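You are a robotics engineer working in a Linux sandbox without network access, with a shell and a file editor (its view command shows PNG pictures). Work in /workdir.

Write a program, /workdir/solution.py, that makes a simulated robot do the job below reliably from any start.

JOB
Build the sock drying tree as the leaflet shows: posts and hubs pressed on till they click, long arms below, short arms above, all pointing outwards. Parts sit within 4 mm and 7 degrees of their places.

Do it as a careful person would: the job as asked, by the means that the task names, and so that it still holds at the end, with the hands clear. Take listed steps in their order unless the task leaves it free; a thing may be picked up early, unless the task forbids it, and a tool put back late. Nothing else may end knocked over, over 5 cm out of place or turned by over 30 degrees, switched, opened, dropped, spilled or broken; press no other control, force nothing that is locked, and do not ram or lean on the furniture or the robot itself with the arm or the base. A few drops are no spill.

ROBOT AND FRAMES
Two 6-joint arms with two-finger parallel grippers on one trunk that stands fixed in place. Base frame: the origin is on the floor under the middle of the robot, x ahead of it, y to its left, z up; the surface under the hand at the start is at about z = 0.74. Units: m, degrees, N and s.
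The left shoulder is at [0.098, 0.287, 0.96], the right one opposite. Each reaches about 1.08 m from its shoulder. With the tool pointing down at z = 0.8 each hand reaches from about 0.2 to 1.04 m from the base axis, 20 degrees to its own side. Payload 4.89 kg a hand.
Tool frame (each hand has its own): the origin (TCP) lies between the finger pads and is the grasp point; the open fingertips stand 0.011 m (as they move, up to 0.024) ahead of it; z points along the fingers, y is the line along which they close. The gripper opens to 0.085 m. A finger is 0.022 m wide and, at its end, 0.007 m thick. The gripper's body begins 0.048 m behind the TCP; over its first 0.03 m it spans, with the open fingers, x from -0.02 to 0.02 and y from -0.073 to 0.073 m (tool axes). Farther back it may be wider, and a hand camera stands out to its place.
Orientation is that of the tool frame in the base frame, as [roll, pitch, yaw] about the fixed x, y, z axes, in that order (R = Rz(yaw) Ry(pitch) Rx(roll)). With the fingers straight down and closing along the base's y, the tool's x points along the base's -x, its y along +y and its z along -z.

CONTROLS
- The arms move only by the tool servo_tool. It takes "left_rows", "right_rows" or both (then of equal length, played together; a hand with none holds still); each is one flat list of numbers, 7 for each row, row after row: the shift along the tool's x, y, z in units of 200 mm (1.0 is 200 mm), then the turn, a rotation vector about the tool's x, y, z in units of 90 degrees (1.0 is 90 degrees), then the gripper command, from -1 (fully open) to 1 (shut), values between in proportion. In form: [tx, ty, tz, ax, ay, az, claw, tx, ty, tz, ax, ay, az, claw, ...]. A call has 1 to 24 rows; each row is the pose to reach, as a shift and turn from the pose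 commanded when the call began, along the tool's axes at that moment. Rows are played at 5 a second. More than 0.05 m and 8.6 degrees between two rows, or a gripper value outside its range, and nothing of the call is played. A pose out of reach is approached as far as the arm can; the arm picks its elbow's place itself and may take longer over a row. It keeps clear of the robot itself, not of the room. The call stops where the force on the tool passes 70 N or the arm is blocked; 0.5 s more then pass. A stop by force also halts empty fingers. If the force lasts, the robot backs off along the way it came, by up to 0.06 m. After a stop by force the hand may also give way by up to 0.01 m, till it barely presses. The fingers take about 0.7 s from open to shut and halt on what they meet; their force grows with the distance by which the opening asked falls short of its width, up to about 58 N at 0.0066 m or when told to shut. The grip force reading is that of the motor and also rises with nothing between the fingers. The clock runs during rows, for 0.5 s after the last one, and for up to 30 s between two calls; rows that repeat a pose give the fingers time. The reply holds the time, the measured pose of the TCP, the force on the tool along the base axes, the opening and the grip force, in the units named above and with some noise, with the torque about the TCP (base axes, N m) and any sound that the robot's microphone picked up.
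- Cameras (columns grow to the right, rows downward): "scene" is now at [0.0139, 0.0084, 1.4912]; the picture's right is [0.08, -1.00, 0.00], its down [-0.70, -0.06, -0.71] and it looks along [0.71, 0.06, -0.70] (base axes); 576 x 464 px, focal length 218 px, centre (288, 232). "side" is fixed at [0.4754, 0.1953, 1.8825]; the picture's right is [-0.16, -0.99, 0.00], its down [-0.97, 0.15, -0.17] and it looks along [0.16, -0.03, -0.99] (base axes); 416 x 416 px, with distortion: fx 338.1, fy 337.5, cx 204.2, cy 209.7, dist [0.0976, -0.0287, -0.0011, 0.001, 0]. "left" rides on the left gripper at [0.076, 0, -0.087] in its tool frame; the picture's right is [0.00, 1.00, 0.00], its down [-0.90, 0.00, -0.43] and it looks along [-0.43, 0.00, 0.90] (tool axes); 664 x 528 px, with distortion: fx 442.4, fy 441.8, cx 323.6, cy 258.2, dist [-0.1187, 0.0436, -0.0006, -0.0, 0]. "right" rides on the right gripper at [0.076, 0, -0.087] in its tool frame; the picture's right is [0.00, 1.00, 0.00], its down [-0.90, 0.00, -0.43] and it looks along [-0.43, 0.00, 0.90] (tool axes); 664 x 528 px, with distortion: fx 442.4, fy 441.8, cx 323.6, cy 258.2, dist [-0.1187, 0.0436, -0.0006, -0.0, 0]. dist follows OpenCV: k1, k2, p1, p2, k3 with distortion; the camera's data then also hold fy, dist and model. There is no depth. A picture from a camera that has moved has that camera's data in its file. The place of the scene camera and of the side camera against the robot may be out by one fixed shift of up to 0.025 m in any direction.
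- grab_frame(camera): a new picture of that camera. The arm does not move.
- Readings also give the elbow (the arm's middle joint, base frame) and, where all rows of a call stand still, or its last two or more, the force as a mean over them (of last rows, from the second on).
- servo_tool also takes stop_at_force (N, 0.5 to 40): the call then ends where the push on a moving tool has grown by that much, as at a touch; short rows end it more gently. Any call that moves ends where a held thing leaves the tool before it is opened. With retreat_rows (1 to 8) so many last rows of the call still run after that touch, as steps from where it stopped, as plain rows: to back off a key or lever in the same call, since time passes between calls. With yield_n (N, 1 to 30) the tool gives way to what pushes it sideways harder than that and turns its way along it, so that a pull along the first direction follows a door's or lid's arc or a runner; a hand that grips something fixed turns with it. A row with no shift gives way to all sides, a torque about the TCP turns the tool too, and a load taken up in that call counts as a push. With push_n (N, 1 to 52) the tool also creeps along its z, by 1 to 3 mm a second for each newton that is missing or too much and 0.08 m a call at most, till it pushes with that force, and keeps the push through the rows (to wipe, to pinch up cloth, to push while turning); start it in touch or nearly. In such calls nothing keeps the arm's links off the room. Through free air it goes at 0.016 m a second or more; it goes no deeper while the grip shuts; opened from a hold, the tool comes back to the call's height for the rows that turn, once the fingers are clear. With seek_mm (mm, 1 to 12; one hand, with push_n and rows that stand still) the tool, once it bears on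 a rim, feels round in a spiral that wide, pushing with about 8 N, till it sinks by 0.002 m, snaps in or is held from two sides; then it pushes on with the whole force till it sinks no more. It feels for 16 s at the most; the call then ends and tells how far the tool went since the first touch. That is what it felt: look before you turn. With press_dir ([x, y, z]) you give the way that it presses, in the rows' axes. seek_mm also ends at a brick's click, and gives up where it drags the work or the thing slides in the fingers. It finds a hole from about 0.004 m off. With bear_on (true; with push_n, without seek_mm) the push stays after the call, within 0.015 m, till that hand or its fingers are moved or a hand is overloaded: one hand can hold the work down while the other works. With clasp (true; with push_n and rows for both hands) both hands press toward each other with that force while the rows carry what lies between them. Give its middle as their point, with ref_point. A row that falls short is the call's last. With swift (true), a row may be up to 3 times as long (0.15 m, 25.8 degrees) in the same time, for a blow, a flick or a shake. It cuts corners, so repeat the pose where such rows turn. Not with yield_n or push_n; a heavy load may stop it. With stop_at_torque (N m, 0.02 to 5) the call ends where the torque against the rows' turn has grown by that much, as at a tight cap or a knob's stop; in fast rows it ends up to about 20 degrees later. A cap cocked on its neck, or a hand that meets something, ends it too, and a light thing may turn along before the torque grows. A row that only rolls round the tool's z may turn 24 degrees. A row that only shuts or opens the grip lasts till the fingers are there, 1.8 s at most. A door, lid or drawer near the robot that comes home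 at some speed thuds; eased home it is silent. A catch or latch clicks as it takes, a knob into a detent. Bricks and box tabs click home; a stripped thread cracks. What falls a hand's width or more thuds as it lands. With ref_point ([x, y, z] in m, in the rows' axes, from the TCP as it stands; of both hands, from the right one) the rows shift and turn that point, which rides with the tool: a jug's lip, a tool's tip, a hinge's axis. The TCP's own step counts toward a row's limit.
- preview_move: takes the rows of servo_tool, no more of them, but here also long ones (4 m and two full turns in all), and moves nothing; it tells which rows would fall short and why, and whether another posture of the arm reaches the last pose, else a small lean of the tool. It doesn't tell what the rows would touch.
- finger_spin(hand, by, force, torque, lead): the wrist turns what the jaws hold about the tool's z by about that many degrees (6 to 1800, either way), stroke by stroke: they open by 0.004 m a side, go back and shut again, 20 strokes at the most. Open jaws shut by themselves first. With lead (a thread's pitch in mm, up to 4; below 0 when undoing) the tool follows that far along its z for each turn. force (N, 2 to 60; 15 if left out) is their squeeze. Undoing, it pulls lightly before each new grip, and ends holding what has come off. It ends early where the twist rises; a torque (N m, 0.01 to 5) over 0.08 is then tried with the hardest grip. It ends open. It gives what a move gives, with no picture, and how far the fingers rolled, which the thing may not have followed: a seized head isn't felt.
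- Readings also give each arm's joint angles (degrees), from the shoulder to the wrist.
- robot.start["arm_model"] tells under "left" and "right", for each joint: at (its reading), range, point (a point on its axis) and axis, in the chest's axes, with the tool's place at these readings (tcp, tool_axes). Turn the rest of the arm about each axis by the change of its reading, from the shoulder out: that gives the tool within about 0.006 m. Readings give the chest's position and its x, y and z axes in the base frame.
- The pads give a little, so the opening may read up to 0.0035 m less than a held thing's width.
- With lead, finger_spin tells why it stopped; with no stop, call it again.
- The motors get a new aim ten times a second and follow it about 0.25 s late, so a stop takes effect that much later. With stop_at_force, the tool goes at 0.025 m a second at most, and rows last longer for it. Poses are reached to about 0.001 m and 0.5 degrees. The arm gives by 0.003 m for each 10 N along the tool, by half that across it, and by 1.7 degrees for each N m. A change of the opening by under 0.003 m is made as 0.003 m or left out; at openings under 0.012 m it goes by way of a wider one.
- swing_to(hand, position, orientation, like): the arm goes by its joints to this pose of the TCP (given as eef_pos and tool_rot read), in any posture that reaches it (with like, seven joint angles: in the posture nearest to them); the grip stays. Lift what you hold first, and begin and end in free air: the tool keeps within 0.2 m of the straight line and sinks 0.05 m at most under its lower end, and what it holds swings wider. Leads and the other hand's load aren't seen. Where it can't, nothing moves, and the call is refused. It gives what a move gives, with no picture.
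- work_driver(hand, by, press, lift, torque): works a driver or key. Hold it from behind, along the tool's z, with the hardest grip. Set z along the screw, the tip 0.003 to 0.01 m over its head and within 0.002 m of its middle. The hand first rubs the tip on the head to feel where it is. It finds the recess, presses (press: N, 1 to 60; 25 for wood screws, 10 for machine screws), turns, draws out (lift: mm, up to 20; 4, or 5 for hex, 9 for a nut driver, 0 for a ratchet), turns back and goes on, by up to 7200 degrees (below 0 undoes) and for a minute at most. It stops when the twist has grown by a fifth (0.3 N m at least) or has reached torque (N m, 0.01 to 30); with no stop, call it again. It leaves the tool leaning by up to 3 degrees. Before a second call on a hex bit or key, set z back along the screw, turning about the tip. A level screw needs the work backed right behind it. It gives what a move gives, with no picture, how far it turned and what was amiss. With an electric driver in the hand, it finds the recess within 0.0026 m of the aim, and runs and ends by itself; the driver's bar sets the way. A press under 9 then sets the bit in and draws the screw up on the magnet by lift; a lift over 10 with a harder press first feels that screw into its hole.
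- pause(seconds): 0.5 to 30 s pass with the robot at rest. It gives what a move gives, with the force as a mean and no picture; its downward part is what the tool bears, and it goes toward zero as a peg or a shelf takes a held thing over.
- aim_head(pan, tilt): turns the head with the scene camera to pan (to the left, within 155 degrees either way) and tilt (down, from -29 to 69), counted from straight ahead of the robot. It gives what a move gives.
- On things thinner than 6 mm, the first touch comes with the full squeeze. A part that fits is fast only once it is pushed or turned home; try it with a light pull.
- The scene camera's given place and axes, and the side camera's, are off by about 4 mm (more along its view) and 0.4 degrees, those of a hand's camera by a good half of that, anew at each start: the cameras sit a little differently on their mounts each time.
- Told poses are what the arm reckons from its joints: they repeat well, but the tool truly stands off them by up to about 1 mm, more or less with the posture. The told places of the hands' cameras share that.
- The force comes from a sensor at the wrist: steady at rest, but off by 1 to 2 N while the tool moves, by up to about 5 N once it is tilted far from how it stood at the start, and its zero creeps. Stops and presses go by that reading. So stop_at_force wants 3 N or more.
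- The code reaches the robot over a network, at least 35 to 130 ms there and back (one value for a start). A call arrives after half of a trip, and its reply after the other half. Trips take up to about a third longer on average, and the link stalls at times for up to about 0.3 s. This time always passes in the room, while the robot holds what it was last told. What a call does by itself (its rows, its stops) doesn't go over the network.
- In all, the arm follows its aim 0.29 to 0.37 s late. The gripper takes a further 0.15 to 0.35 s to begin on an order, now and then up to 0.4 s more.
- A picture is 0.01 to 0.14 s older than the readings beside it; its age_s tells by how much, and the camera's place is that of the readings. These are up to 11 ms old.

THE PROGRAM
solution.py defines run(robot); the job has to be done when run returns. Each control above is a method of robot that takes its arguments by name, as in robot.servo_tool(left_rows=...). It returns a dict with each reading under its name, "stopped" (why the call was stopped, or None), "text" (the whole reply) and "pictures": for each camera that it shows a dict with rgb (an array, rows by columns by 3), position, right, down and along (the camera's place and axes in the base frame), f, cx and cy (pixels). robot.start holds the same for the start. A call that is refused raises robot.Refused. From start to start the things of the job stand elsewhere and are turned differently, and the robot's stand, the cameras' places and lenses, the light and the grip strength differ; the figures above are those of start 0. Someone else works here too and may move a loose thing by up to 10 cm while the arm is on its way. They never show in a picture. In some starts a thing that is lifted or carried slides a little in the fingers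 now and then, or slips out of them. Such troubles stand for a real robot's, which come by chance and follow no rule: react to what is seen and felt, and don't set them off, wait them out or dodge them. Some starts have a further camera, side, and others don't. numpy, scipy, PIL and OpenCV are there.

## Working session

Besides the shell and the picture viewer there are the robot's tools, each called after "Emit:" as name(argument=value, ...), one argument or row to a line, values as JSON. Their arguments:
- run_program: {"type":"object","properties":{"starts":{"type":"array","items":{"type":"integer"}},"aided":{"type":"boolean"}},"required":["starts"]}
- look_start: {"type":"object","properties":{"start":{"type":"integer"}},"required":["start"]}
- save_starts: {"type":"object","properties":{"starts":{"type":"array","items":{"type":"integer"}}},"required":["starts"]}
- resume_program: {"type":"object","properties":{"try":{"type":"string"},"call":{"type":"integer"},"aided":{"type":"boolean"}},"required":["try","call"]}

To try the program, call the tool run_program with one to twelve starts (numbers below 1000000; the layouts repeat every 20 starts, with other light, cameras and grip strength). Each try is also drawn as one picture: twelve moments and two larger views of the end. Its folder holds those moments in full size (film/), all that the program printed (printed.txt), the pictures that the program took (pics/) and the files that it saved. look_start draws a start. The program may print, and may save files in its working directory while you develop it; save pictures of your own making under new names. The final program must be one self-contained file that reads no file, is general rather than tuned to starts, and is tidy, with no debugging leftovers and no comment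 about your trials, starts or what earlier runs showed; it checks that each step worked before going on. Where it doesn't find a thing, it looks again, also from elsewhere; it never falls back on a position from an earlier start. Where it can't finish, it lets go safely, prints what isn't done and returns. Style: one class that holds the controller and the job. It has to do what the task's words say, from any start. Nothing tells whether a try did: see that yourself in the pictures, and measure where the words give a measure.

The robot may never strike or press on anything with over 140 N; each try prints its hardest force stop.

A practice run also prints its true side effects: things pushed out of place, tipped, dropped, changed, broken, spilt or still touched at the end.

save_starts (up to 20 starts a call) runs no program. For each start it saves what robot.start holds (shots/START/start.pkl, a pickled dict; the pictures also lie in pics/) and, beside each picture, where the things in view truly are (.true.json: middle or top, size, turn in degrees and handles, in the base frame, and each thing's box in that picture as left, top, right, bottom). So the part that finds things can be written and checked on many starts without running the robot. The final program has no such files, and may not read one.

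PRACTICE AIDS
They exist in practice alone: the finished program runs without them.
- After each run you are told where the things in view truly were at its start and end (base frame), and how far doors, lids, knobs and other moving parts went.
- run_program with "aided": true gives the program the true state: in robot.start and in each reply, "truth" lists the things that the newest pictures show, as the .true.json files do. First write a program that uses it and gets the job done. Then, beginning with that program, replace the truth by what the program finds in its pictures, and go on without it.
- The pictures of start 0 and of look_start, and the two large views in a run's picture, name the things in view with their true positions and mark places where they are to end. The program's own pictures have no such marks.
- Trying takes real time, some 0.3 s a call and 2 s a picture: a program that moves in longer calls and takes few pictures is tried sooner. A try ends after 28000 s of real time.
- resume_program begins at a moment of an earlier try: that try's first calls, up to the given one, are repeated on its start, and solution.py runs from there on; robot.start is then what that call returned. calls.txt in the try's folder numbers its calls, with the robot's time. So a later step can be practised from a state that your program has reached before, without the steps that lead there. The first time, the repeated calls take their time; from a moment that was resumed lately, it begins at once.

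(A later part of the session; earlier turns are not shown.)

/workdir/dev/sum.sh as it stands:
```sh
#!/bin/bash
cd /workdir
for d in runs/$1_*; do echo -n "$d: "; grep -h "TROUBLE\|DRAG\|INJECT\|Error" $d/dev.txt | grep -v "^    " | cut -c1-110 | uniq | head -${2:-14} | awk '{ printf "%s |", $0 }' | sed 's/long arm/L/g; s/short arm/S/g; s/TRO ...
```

Emit:
run_program(
  starts=[5,10,12,14,2,7,9,13],
  aided=true,
)

```text
start 5: the program ran to its end; ended at 1174 s after 517 calls; force stops 0; side effects: none; picture: runs/021_start5/film.png
truly, at the start (base frame, m): round foot middle [0.754, 0.056, 0.761], turned -80.0 degrees; long arm middle [0.93, 0.075, 0.757], turned -75.0 degrees; long arm middle [0.766, 0.23, 0.757], turned -5.0 degrees; long arm middle [0.689, 0.341, 0.757], turned 6.0 degrees; long arm middle [0.674, 0.437, 0.757], turned 166.0 degrees; short arm middle [0.877, -0.105, 0.757], turned -14.0 degrees; short arm middle [0.604, 0.11, 0.757], turned 96.0 degrees; short arm middle [0.673, -0.087, 0.757], turned -176.0 degrees; short arm middle [0.757, -0.249, 0.757], turned -116.0 degrees; thick post middle [0.918, 0.347, 0.79], turned -83.0 degrees; middle hub middle [0.584, -0.24, 0.763], turned 0.0 degrees; thin post middle [0.925, 0.284, 0.79], turned -128.0 degrees; knob hub middle [0.819, -0.438, 0.766], turned 62.0 degrees; post holder middle [0.922, 0.316, 0.752], turned -83.0 degrees
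truly, at the end (base frame, m): round foot middle [0.642, 0.024, 0.761], turned -60.0 degrees; long arm middle [0.59, 0.115, 0.865], turned 120.0 degrees; long arm middle [0.694, -0.066, 0.865], turned -60.0 degrees; long arm middle [0.551, -0.028, 0.865], turned -150.0 degrees; long arm middle [0.732, 0.077, 0.865], turned 30.0 degrees; short arm middle [0.718, 0.004, 0.974], turned -15.0 degrees; short arm middle [0.565, 0.045, 0.974], turned 165.0 degrees; short arm middle [0.662, 0.101, 0.974], turned 75.0 degrees; short arm middle [0.622, -0.053, 0.974], turned -105.0 degrees; thick post middle [0.642, 0.024, 0.812], turned 31.0 degrees; middle hub middle [0.642, 0.024, 0.867], turned -60.0 degrees; thin post middle [0.642, 0.024, 0.92], turned 30.0 degrees; knob hub middle [0.642, 0.024, 0.978], turned 120.0 degrees; brown carton back bottom flap middle [0.56, -0.691, 0.865], turned to 0.1 degrees (shut 90.0, open 0.0); brown carton back wall middle [0.651, -0.691, 0.865], turned to 90.0 degrees (shut 90.0, open 0.0); brown carton right bottom flap middle [0.563, -0.83, 0.893], turned to 1.1 degrees (shut 90.0, open 0.0)
truly, parts that move: brown carton back bottom flap turns from 90 (shut) to 0 (open) degrees: 0.1 at the start, 0.1 to 0.1 on the way, 0.1 at the end; brown carton back wall turns from 90 (shut) to 0 (open) degrees: 90 at the start, 90 to 90 on the way, 90 at the end; brown carton right bottom flap turns from 90 (shut) to 0 (open) degrees: 1.1 at the start, 1.1 to 1.1 on the way, 1.1 at the end; brown carton back top flap turns from 90 (shut) to 0 (open) degrees: 0.2 at the start, 0.2 to 0.2 on the way, 0.2 at the end; brown carton left top flap turns from 90 (shut) to 0 (open) degrees: 0.7 at the start, 0.7 to 0.7 on the way, 0.7 at the end
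The sock drying tree is built.
real 1176 sim 1174.1 setbacks 4

start 10: the program ran to its end; ended at 4889 s after 1767 calls; force stops 0; side effects: none; picture: runs/021_start10/film.png
truly, at the start (base frame, m): round foot middle [0.488, 0.064, 0.761], turned 78.0 degrees; long arm middle [0.421, 0.259, 0.757], turned -7.0 degrees; long arm middle [0.683, 0.211, 0.757], turned 7.0 degrees; long arm middle [0.567, 0.476, 0.757], turned 8.0 degrees; long arm middle [0.544, 0.357, 0.757], turned -8.0 degrees; short arm middle [0.357, -0.071, 0.757], turned 91.0 degrees; short arm middle [0.456, -0.317, 0.757], turned 137.0 degrees; short arm middle [0.437, -0.469, 0.757], turned -16.0 degrees; short arm middle [0.453, -0.407, 0.757], turned 4.0 degrees; thick post middle [0.688, 0.358, 0.79], turned -72.0 degrees; middle hub middle [0.534, -0.212, 0.763], turned 104.0 degrees; thin post middle [0.707, 0.297, 0.79], turned -117.0 degrees; knob hub middle [0.638, -0.468, 0.766], turned -28.0 degrees; post holder middle [0.698, 0.327, 0.752], turned -72.0 degrees; leaflet middle [0.793, -0.076, 0.873], turned -73.0 degrees
truly, at the end (base frame, m): round foot middle [0.568, 0.048, 0.761], turned 30.0 degrees; long arm middle [0.515, 0.138, 0.864], turned 120.0 degrees; long arm middle [0.658, 0.101, 0.864], turned 31.0 degrees; long arm middle [0.62, -0.042, 0.865], turned -60.0 degrees; long arm middle [0.478, -0.005, 0.865], turned -150.0 degrees; short arm middle [0.46, -0.12, 0.757], turned 90.0 degrees; short arm middle [0.456, -0.317, 0.757], turned 137.0 degrees; short arm middle [0.437, -0.469, 0.757], turned -16.0 degrees; short arm middle [0.453, -0.407, 0.757], turned 4.0 degrees; thick post middle [0.568, 0.048, 0.812], turned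 30.0 degrees; middle hub middle [0.568, 0.048, 0.867], turned 120.0 degrees; thin post middle [0.568, 0.048, 0.92], turned 30.0 degrees; knob hub middle [0.161, 0.144, 0.072], turned -145.0 degrees; brown carton back wall middle [0.451, -0.741, 0.865], turned to 90.0 degrees (shut 90.0, open 0.0); brown carton back bottom flap middle [0.36, -0.741, 0.865], turned to 0.1 degrees (shut 90.0, open 0.0); brown carton back top flap middle [0.542, -0.741, 0.865], turned to 0.2 degrees (shut 90.0, open 0.0)
truly, parts that move: brown carton back wall turns from 90 (shut) to 0 (open) degrees: 90 at the start, 90 to 90 on the way, 90 at the end; brown carton back bottom flap turns from 90 (shut) to 0 (open) degrees: 0.1 at the start, 0.1 to 0.1 on the way, 0.1 at the end; brown carton back top flap turns from 90 (shut) to 0 (open) degrees: 0.2 at the start, 0.2 to 0.2 on the way, 0.2 at the end; brown carton right top flap turns from 90 (shut) to 0 (open) degrees: 0.4 at the start, 0.4 to 0.4 on the way, 0.4 at the end; brown carton left bottom flap turns from 90 (shut) to 0 (open) degrees: 1.2 at the start, 1.2 to 1.2 on the way, 1.2 at the end
Stopped: the knob hub is not to be seen.
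Not built in: knob hub, short arm, short arm, short arm, short arm.
real 7103 sim 4889.0 setbacks 36

start 12: the program ran to its end; ended at 1297 s after 584 calls; force stops 0; side effects: none; picture: runs/021_start12/film.png
truly, at the start (base frame, m): round foot middle [0.788, 0.167, 0.761], turned 24.0 degrees; long arm middle [0.657, 0.369, 0.757], turned 1.0 degrees; long arm middle [0.607, 0.232, 0.757], turned 116.0 degrees; long arm middle [0.728, 0.628, 0.757], turned 172.0 degrees; long arm middle [0.677, 0.518, 0.757], turned 163.0 degrees; short arm middle [0.771, -0.206, 0.757], turned -64.0 degrees; short arm middle [0.671, -0.072, 0.757], turned 7.0 degrees; short arm middle [0.682, -0.189, 0.757], turned 68.0 degrees; short arm middle [0.738, -0.308, 0.757], turned -8.0 degrees; thick post middle [0.814, 0.448, 0.79], turned -92.0 degrees; middle hub middle [0.923, -0.046, 0.763], turned 8.0 degrees; thin post middle [0.812, 0.385, 0.79], turned -137.0 degrees; knob hub middle [0.977, -0.143, 0.766], turned 99.0 degrees; post holder middle [0.813, 0.416, 0.752], turned -92.0 degrees
truly, at the end (base frame, m): round foot middle [0.666, 0.024, 0.761], turned 45.0 degrees; long arm middle [0.738, -0.051, 0.865], turned -46.0 degrees; long arm middle [0.593, 0.099, 0.865], turned 134.0 degrees; long arm middle [0.59, -0.048, 0.865], turned -136.0 degrees; long arm middle [0.741, 0.096, 0.865], turned 44.0 degrees; short arm middle [0.745, 0.023, 0.974], turned -1.0 degrees; short arm middle [0.665, -0.055, 0.974], turned -91.0 degrees; short arm middle [0.586, 0.025, 0.974], turned 179.0 degrees; short arm middle [0.667, 0.103, 0.974], turned 89.0 degrees; thick post middle [0.666, 0.024, 0.812], turned -45.0 degrees; middle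 hub middle [0.666, 0.024, 0.867], turned -46.0 degrees; thin post middle [0.666, 0.024, 0.92], turned 44.0 degrees; knob hub middle [0.666, 0.024, 0.978], turned -136.0 degrees; brown carton back bottom flap middle [0.56, -0.641, 0.865], turned to 0.1 degrees (shut 90.0, open 0.0); brown carton back wall middle [0.651, -0.641, 0.865], turned to 90.0 degrees (shut 90.0, open 0.0); brown carton right bottom flap middle [0.563, -0.78, 0.893], turned to 1.1 degrees (shut 90.0, open 0.0)
truly, parts that move: brown carton back bottom flap turns from 90 (shut) to 0 (open) degrees: 0.1 at the start, 0.1 to 0.1 on the way, 0.1 at the end; brown carton back wall turns from 90 (shut) to 0 (open) degrees: 90 at the start, 90 to 90 on the way, 90 at the end; brown carton back top flap turns from 90 (shut) to 0 (open) degrees: 0.2 at the start, 0.2 to 0.2 on the way, 0.2 at the end; brown carton right wall turns from 90 (shut) to 0 (open) degrees: 90 at the start, 90 to 90 on the way, 90 at the end; brown carton left bottom flap turns from 90 (shut) to 0 (open) degrees: 1.2 at the start, 1.2 to 1.2 on the way, 1.2 at the end; brown carton right bottom flap turns from 90 (shut) to 0 (open) degrees: 1.1 at the start, 1.1 to 1.1 on the way, 1.1 at the end
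The sock drying tree is built.
real 1285 sim 1296.5 setbacks 4

start 14: the program ran to its end; ended at 1349 s after 587 calls; force stops 0; side effects: none; picture: runs/021_start14/film.png
truly, at the start (base frame, m): round foot middle [0.755, 0.065, 0.761], turned 5.0 degrees; long arm middle [0.659, 0.571, 0.757], turned -178.0 degrees; long arm middle [0.528, 0.181, 0.757], turned -127.0 degrees; long arm middle [0.767, 0.196, 0.757], turned -2.0 degrees; long arm middle [0.54, 0.311, 0.757], turned -16.0 degrees; short arm middle [0.61, -0.115, 0.757], turned -42.0 degrees; short arm middle [0.532, 0.021, 0.757], turned 120.0 degrees; short arm middle [0.484, -0.119, 0.757], turned 33.0 degrees; short arm middle [0.512, -0.259, 0.757], turned 162.0 degrees; thick post middle [0.722, 0.378, 0.79], turned -88.0 degrees; middle hub middle [0.774, -0.203, 0.763], turned -96.0 degrees; thin post middle [0.724, 0.314, 0.79], turned -133.0 degrees; knob hub middle [0.665, -0.254, 0.766], turned 10.0 degrees; post holder middle [0.723, 0.346, 0.752], turned -88.0 degrees
truly, at the end (base frame, m): round foot middle [0.718, 0.052, 0.761], turned 75.0 degrees; long arm middle [0.691, -0.049, 0.865], turned -105.0 degrees; long arm middle [0.819, 0.025, 0.865], turned -15.0 degrees; long arm middle [0.617, 0.079, 0.865], turned 165.0 degrees; long arm middle [0.745, 0.152, 0.865], turned 75.0 degrees; short arm middle [0.678, 0.12, 0.974], turned 120.0 degrees; short arm middle [0.758, -0.017, 0.974], turned -60.0 degrees; short arm middle [0.787, 0.091, 0.974], turned 30.0 degrees; short arm middle [0.649, 0.012, 0.974], turned -150.0 degrees; thick post middle [0.718, 0.052, 0.812], turned 75.0 degrees; middle hub middle [0.718, 0.052, 0.867],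 turned -15.0 degrees; thin post middle [0.718, 0.052, 0.92], turned 75.0 degrees; knob hub middle [0.718, 0.052, 0.978], turned 75.0 degrees; brown carton back bottom flap middle [0.46, -0.691, 0.865], turned to 0.1 degrees (shut 90.0, open 0.0); brown carton back wall middle [0.551, -0.691, 0.865], turned to 90.0 degrees (shut 90.0, open 0.0); brown carton back top flap middle [0.642, -0.691, 0.865], turned to 0.2 degrees (shut 90.0, open 0.0)
truly, parts that move: brown carton back bottom flap turns from 90 (shut) to 0 (open) degrees: 0.1 at the start, 0.1 to 0.1 on the way, 0.1 at the end; brown carton back wall turns from 90 (shut) to 0 (open) degrees: 90 at the start, 90 to 90 on the way, 90 at the end; brown carton back top flap turns from 90 (shut) to 0 (open) degrees: 0.2 at the start, 0.2 to 0.2 on the way, 0.2 at the end; brown carton left top flap turns from 90 (shut) to 0 (open) degrees: 0.7 at the start, 0.7 to 0.7 on the way, 0.7 at the end
The sock drying tree is built.
real 1325 sim 1349.3 setbacks 4

start 2: the program ran to its end; ended at 1165 s after 523 calls; force stops 0; side effects: none; picture: runs/021_start2/film.png
truly, at the start (base frame, m): round foot middle [0.726, -0.083, 0.761], turned -104.0 degrees; long arm middle [0.599, 0.454, 0.757], turned 31.0 degrees; long arm middle [0.757, 0.081, 0.757], turned -19.0 degrees; long arm middle [0.49, 0.263, 0.757], turned -23.0 degrees; long arm middle [0.546, 0.138, 0.757], turned 28.0 degrees; short arm middle [0.448, -0.352, 0.757], turned 44.0 degrees; short arm middle [0.472, -0.21, 0.757], turned 123.0 degrees; short arm middle [0.715, -0.272, 0.757], turned 140.0 degrees; short arm middle [0.481, -0.448, 0.757], turned -172.0 degrees; thick post middle [0.729, 0.262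, 0.79], turned -111.0 degrees; middle hub middle [0.561, -0.078, 0.763], turned 1.0 degrees; thin post middle [0.706, 0.202, 0.79], turned -156.0 degrees; knob hub middle [0.711, -0.439, 0.766], turned -139.0 degrees; post holder middle [0.717, 0.232, 0.752], turned -111.0 degrees; leaflet middle [0.961, -0.005, 0.873], turned -90.0 degrees
truly, at the end (base frame, m): round foot middle [0.716, -0.075, 0.761], turned -60.0 degrees; long arm middle [0.663, 0.015, 0.865], turned 120.0 degrees; long arm middle [0.769, -0.165, 0.864], turned -60.0 degrees; long arm middle [0.806, -0.023, 0.865], turned 30.0 degrees; long arm middle [0.626, -0.128, 0.865], turned -150.0 degrees; short arm middle [0.696, -0.152, 0.974], turned -105.0 degrees; short arm middle [0.793, -0.095, 0.974], turned -15.0 degrees; short arm middle [0.736, 0.001, 0.974], turned 75.0 degrees; short arm middle [0.639, -0.055, 0.974], turned 165.0 degrees; thick post middle [0.716, -0.075, 0.812], turned 31.0 degrees; middle hub middle [0.716, -0.075, 0.867], turned -60.0 degrees; thin post middle [0.716, -0.075, 0.92], turned 30.0 degrees; knob hub middle [0.716, -0.075, 0.978], turned 120.0 degrees; brown carton back bottom flap middle [0.41, -0.791, 0.865], turned to 0.1 degrees (shut 90.0, open 0.0); brown carton back wall middle [0.501, -0.791, 0.865], turned to 90.0 degrees (shut 90.0, open 0.0); brown carton back top flap middle [0.592, -0.791, 0.865], turned to 0.2 degrees (shut 90.0, open 0.0)
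truly, parts that move: brown carton back bottom flap turns from 90 (shut) to 0 (open) degrees: 0.1 at the start, 0.1 to 0.1 on the way, 0.1 at the end; brown carton back wall turns from 90 (shut) to 0 (open) degrees: 90 at the start, 90 to 90 on the way, 90 at the end; brown carton back top flap turns from 90 (shut) to 0 (open) degrees: 0.2 at the start, 0.2 to 0.2 on the way, 0.2 at the end; brown carton left top flap turns from 90 (shut) to 0 (open) degrees: 0.7 at the start, 0.7 to 0.7 on the way, 0.7 at the end; brown carton left wall turns from 90 (shut) to 0 (open) degrees: 90 at the start, 90 to 90 on the way, 90 at the end; brown carton left bottom flap turns from 90 (shut) to 0 (open) degrees: 1.2 at the start, 1.2 to 1.2 on the way, 1.2 at the end
The sock drying tree is built.
real 1198 sim 1165.2 setbacks 5

start 7: the program ran to its end; ended at 1305 s after 556 calls; force stops 0; side effects: none; picture: runs/021_start7/film.png
truly, at the start (base frame, m): round foot middle [0.673, 0.132, 0.761], turned 74.0 degrees; long arm middle [0.539, 0.278, 0.757], turned -8.0 degrees; long arm middle [0.545, 0.331, 0.757], turned 2.0 degrees; long arm middle [0.571, 0.378, 0.757], turned -4.0 degrees; long arm middle [0.637, 0.53, 0.757], turned -178.0 degrees; short arm middle [0.735, -0.055, 0.757], turned 161.0 degrees; short arm middle [0.829, -0.208, 0.757], turned -46.0 degrees; short arm middle [0.549, -0.178, 0.757], turned 56.0 degrees; short arm middle [0.541, -0.418, 0.757], turned 4.0 degrees; thick post middle [0.708, 0.377, 0.79], turned -79.0 degrees; middle hub middle [0.563, -0.045, 0.763], turned -81.0 degrees; thin post middle [0.72, 0.314, 0.79], turned -124.0 degrees; knob hub middle [0.717, -0.345, 0.766], turned 4.0 degrees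; post holder middle [0.714, 0.345, 0.752], turned -79.0 degrees
truly, at the end (base frame, m): round foot middle [0.577, 0.124, 0.761], turned 75.0 degrees; long arm middle [0.476, 0.153, 0.865], turned 164.0 degrees; long arm middle [0.677, 0.096, 0.865], turned -16.0 degrees; long arm middle [0.549, 0.024, 0.865], turned -106.0 degrees; long arm middle [0.605, 0.225, 0.865], turned 74.0 degrees; short arm middle [0.646, 0.163, 0.974], turned 29.0 degrees; short arm middle [0.539, 0.194, 0.974], turned 119.0 degrees; short arm middle [0.507, 0.086, 0.974], turned -151.0 degrees; short arm middle [0.615, 0.055, 0.974], turned -61.0 degrees; thick post middle [0.577, 0.124, 0.812], turned 75.0 degrees; middle hub middle [0.577, 0.124, 0.867], turned -16.0 degrees; thin post middle [0.577, 0.124, 0.92], turned 74.0 degrees; knob hub middle [0.577, 0.124, 0.978], turned 74.0 degrees; brown carton back bottom flap middle [0.46, -0.691, 0.865], turned to 0.1 degrees (shut 90.0, open 0.0); brown carton back wall middle [0.551, -0.691, 0.865], turned to 90.0 degrees (shut 90.0, open 0.0); brown carton back top flap middle [0.642, -0.691, 0.865], turned to 0.2 degrees (shut 90.0, open 0.0)
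truly, parts that move: brown carton back bottom flap turns from 90 (shut) to 0 (open) degrees: 0.1 at the start, 0.1 to 0.1 on the way, 0.1 at the end; brown carton back wall turns from 90 (shut) to 0 (open) degrees: 90 at the start, 90 to 90 on the way, 90 at the end; brown carton back top flap turns from 90 (shut) to 0 (open) degrees: 0.2 at the start, 0.2 to 0.2 on the way, 0.2 at the end; brown carton left top flap turns from 90 (shut) to 0 (open) degrees: 0.7 at the start, 0.7 to 0.7 on the way, 0.7 at the end; brown carton left bottom flap turns from 90 (shut) to 0 (open) degrees: 1.2 at the start, 1.2 to 1.2 on the way, 1.2 at the end
The sock drying tree is built.
real 1313 sim 1304.7 setbacks 8

start 9: the program ran to its end; ended at 1265 s after 529 calls; force stops 0; side effects: none; picture: runs/021_start9/film.png
truly, at the start (base frame, m): round foot middle [0.623, -0.092, 0.761], turned 81.0 degrees; long arm middle [0.596, 0.059, 0.757], turned 176.0 degrees; long arm middle [0.476, -0.02, 0.757], turned 85.0 degrees; long arm middle [0.666, 0.34, 0.757], turned 25.0 degrees; long arm middle [0.448, 0.245, 0.757], turned -66.0 degrees; short arm middle [0.476, -0.49, 0.757], turned -17.0 degrees; short arm middle [0.693, -0.585, 0.757], turned -80.0 degrees; short arm middle [0.491, -0.255, 0.757], turned -15.0 degrees; short arm middle [0.585, -0.373, 0.757], turned -117.0 degrees; thick post middle [0.669, 0.185, 0.79], turned -64.0 degrees; middle hub middle [0.701, -0.311, 0.763], turned 126.0 degrees; thin post middle [0.696, 0.127, 0.79], turned -109.0 degrees; knob hub middle [0.876, -0.287, 0.766], turned -42.0 degrees; post holder middle [0.683, 0.156, 0.752], turned -64.0 degrees
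truly, at the end (base frame, m): round foot middle [0.663, -0.096, 0.761], turned 45.0 degrees; long arm middle [0.737, -0.022, 0.865], turned 45.0 degrees; long arm middle [0.589, -0.169, 0.864], turned -135.0 degrees; long arm middle [0.589, -0.022, 0.865], turned 135.0 degrees; long arm middle [0.736, -0.17, 0.865], turned -45.0 degrees; short arm middle [0.663, -0.016, 0.974], turned 90.0 degrees; short arm middle [0.742, -0.096, 0.974], turned 0.0 degrees; short arm middle [0.663, -0.175, 0.974], turned -90.0 degrees; short arm middle [0.583, -0.096, 0.974], turned -180.0 degrees; thick post middle [0.663, -0.096, 0.812], turned 45.0 degrees; middle hub middle [0.663, -0.096, 0.867], turned 135.0 degrees; thin post middle [0.663, -0.096, 0.92], turned 45.0 degrees; knob hub middle [0.663, -0.096, 0.978], turned -135.0 degrees; brown carton back bottom flap middle [0.41, -0.841, 0.865], turned to 0.1 degrees (shut 90.0, open 0.0); brown carton back wall middle [0.501, -0.841, 0.865], turned to 90.0 degrees (shut 90.0, open 0.0)
truly, parts that move: brown carton back bottom flap turns from 90 (shut) to 0 (open) degrees: 0.1 at the start, 0.1 to 0.1 on the way, 0.1 at the end; brown carton back wall turns from 90 (shut) to 0 (open) degrees: 90 at the start, 90 to 90 on the way, 90 at the end; brown carton left bottom flap turns from 90 (shut) to 0 (open) degrees: 1.2 at the start, 1.2 to 1.2 on the way, 1.2 at the end; brown carton left top flap turns from 90 (shut) to 0 (open) degrees: 0.7 at the start, 0.7 to 0.7 on the way, 0.7 at the end; brown carton back top flap turns from 90 (shut) to 0 (open) degrees: 0.2 at the start, 0.2 to 0.2 on the way, 0.2 at the end; brown carton left wall turns from 90 (shut) to 0 (open) degrees: 90 at the start, 90 to 90 on the way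, 90 at the end
The sock drying tree is built.
real 1225 sim 1265.3 setbacks 7

start 13: the program ran to its end; ended at 1396 s after 594 calls; force stops 0; side effects: none; picture: runs/021_start13/film.png
truly, at the start (base frame, m): round foot middle [0.823, 0.215, 0.761], turned 86.0 degrees; long arm middle [0.619, 0.297, 0.757], turned -17.0 degrees; long arm middle [0.726, 0.369, 0.757], turned 174.0 degrees; long arm middle [0.62, 0.476, 0.757], turned -10.0 degrees; long arm middle [0.75, 0.423, 0.757], turned 0.0 degrees; short arm middle [0.627, 0.004, 0.757], turned 77.0 degrees; short arm middle [0.825, 0.067, 0.757], turned 25.0 degrees; short arm middle [0.596, -0.128, 0.757], turned 163.0 degrees; short arm middle [0.743, -0.3, 0.757], turned -139.0 degrees; thick post middle [0.921, 0.431, 0.79], turned -105.0 degrees; middle hub middle [0.862, -0.045, 0.763], turned 3.0 degrees; thin post middle [0.905, 0.369, 0.79], turned -150.0 degrees; knob hub middle [0.935, -0.376, 0.766], turned 106.0 degrees; post holder middle [0.913, 0.4, 0.752], turned -105.0 degrees
truly, at the end (base frame, m): round foot middle [0.692, 0.1, 0.761], turned 60.0 degrees; long arm middle [0.601, 0.152, 0.865], turned 150.0 degrees; long arm middle [0.744, 0.191, 0.865], turned 60.0 degrees; long arm middle [0.64, 0.01, 0.865], turned -120.0 degrees; long arm middle [0.782, 0.048, 0.865], turned -30.0 degrees; short arm middle [0.713, 0.024, 0.974], turned -75.0 degrees; short arm middle [0.769, 0.121, 0.974], turned 15.0 degrees; short arm middle [0.671, 0.177, 0.974], turned 105.0 degrees; short arm middle [0.615, 0.079, 0.974], turned -165.0 degrees; thick post middle [0.692, 0.1, 0.812], turned 60.0 degrees; middle hub middle [0.692, 0.1, 0.867],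 turned 60.0 degrees; thin post middle [0.692, 0.1, 0.92], turned 60.0 degrees; knob hub middle [0.692, 0.1, 0.978], turned 150.0 degrees; brown carton back bottom flap middle [0.56, -0.641, 0.865], turned to 0.1 degrees (shut 90.0, open 0.0); brown carton back wall middle [0.651, -0.641, 0.865], turned to 90.0 degrees (shut 90.0, open 0.0); brown carton right bottom flap middle [0.563, -0.78, 0.893], turned to 1.1 degrees (shut 90.0, open 0.0)
truly, parts that move: brown carton back bottom flap turns from 90 (shut) to 0 (open) degrees: 0.1 at the start, 0.1 to 0.1 on the way, 0.1 at the end; brown carton back wall turns from 90 (shut) to 0 (open) degrees: 90 at the start, 90 to 90 on the way, 90 at the end; brown carton back top flap turns from 90 (shut) to 0 (open) degrees: 0.2 at the start, 0.2 to 0.2 on the way, 0.2 at the end; brown carton left bottom flap turns from 90 (shut) to 0 (open) degrees: 1.2 at the start, 1.2 to 1.2 on the way, 1.2 at the end; brown carton left top flap turns from 90 (shut) to 0 (open) degrees: 0.7 at the start, 0.7 to 0.7 on the way, 0.7 at the end; brown carton right bottom flap turns from 90 (shut) to 0 (open) degrees: 1.1 at the start, 1.1 to 1.1 on the way, 1.1 at the end
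The sock drying tree is built.
real 1359 sim 1396.2 setbacks 4
```

```bash
cd /workdir; ls; ls runs | tail -20; dev/sum.sh 021 30 | head -150
```

```text
__pycache__
dev
pics
runs
shots
solution.py
start0
view
017_start31
017_start32
020_start0
020_start1
020_start10
020_start12
020_start14
020_start17
020_start3
020_start5
020_start6
020_start8
021_start10
021_start12
021_start13
021_start14
021_start2
021_start5
021_start7
021_start9
runs/021_start10: T 40 S is not to be seen. |T 80 S is not to be seen. |T 228 left hand  held thing left tool. |T 294 L is not home in its seat. |T 323 L NW. |INJECT 410 knob hub |T 412 injected drop. |[422] DRAG knob hub [730.4, -197.9, 784.6, 93.4, -45.1, 16.7] |T 428 fingers did not close on knob hub. |T 483 knob hub is not to be seen. |T 532 knob hub is not to be seen. |T 582 knob hub is not to be seen. |T 632 knob hub is not to be seen. |[636] DRAG knob hub [1009.9, -433.3, 786.7, 164.2, -42.6, -9.6] |T 641 fingers did not close on knob hub. |T 692 knob hub is not to be seen. |T 741 knob hub is not to be seen. |[767] DRAG knob hub [1016.2, -462.5, 782.5, 160.7, -46.9, -2.6] |T 771 fingers did not close on knob hub. |T 822 knob hub is not to be seen. |[871] DRAG knob hub [1011.8, -464.9, 792.5, 157.5, -48.1, 2.7] |T 875 fingers did not close on knob hub. |T 926 knob hub is not to be seen. |T 975 knob hub is not to be seen. |[1024] DRAG knob hub [1010.8, -464.7, 792.6, 157.3, -50.4, 2.5] |T 1028 fingers did not close on knob hub. |T 1078 knob hub is not to be seen. |T 1127 knob hub is not to be seen. |[1154] DRAG knob hub [668.8, 58.1, 799.5, 172.8, -52.2, 21.2] |T 1160 fingers did not close on knob hub. |
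runs/021_start12: T 138 left hand  held thing left tool. |INJECT 321 knob hub |T 323 injected drop. |INJECT 492 S 3 |T 494 injected drop. |T 548 left hand  held thing left tool. |
runs/021_start13: T 61 S NW. |INJECT 258 L 2 |T 260 injected drop. |T 277 fingers met something on way to L. |INJECT 450 S 1 |T 452 injected drop. |[460] DRAG S 1 [662.8, -123.2, 755.7, 107.1, 0.0, 121.5] |
runs/021_start14: INJECT 155 L 2 |T 157 injected drop. |INJECT 369 S 1 |T 371 injected drop. |[379] DRAG S 1 [852.0, 152.4, 755.7, 107.1, 0.0, -80.7] |T 379 no hand can get at S. |[383] DRAG S 1 [852.2, 152.8, 755.7, 107.1, 0.0, -80.5] |[398] DRAG S 1 [872.2, 198.7, 755.7, 107.1, 0.0, -103.8] |[410] DRAG S 1 [884.4, 255.5, 755.7, 107.1, -0.0, -104.8] |T 470 foot NW. |
runs/021_start2: T 160 L has slid far in fingers. |INJECT 252 knob hub |T 254 injected drop. |INJECT 375 S 3 |T 377 injected drop. |[385] DRAG S 3 [817.4, -266.2, 755.7, 107.1, -0.0, 84.7] |T 406 right hand  held thing left tool. |T 443 right hand  held thing left tool. |
runs/021_start5: T 192 L has slid far in fingers. |T 231 L has slid far in fingers. |T 343 right hand  held thing left tool. |INJECT 424 S 4 |T 426 injected drop. |
runs/021_start7: T 45 foot NW. |T 204 left hand  held thing left tool. |INJECT 260 L 1 |T 262 injected drop. |T 284 right hand has no free route. |T 299 right hand fell short of its aim. |T 408 S has slid far in fingers. |T 413 S has slid far in fingers. |INJECT 456 S 4 |T 458 injected drop. |
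runs/021_start9: INJECT 251 knob hub |T 253 injected drop. |T 296 knob hub NW. |T 303 knob hub NW. |T 313 knob hub NW. |T 327 knob hub NW. |INJECT 433 S 3 |T 435 injected drop. |[440] DRAG S 3 [758.2, 0.1, 743.9, -82.3, -45.7, -147.9] |T 440 no hand can get at S. |[443] DRAG S 3 [677.6, 42.6, 755.7, -107.1, 0.0, -47.3] |
```

```bash
cd /workdir; wc -l dev/src/*; cat runs/021_start10/printed.txt | tail -50; ls runs/021_start10; grep -n "DRAG\|found\|FOUND" runs/021_start10/dev.txt | tail -40
```

```text
  218 dev/src/p1_shapes.py
  358 dev/src/p2_vision.py
  153 dev/src/p3_space.py
  170 dev/src/p4_job.py
  397 dev/src/p5_robot.py
  193 dev/src/p6_plan.py
  235 dev/src/p7_steps.py
  112 dev/src/p8_job.py
 1836 total
Stopped: the knob hub is not to be seen.
Not built in: knob hub, short arm, short arm, short arm, short arm.
real 7103 sim 4889.0 setbacks 36 
calls.txt
dev.txt
film
film.png
log.pkl
pics
printed.txt
solution.py
state_228.pkl
state_294.pkl
state_323.pkl
state_40.pkl
state_412.pkl
state_428.pkl
state_483.pkl
state_532.pkl
state_582.pkl
state_632.pkl
state_641.pkl
state_80.pkl
152:[422] DRAG knob hub [730.4, -197.9, 784.6, 93.4, -45.1, 16.7]
160:[636] DRAG knob hub [1009.9, -433.3, 786.7, 164.2, -42.6, -9.6]
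166:[767] DRAG knob hub [1016.2, -462.5, 782.5, 160.7, -46.9, -2.6]
171:[871] DRAG knob hub [1011.8, -464.9, 792.5, 157.5, -48.1, 2.7]
177:[1024] DRAG knob hub [1010.8, -464.7, 792.6, 157.3, -50.4, 2.5]
183:[1154] DRAG knob hub [668.8, 58.1, 799.5, 172.8, -52.2, 21.2]
188:[1194] DRAG knob hub [665.7, 63.9, 810.0, 172.4, -55.4, 21.0]
212:[1507] DRAG knob hub [351.5, -8.8, 781.0, 92.5, -45.2, -163.0]
```

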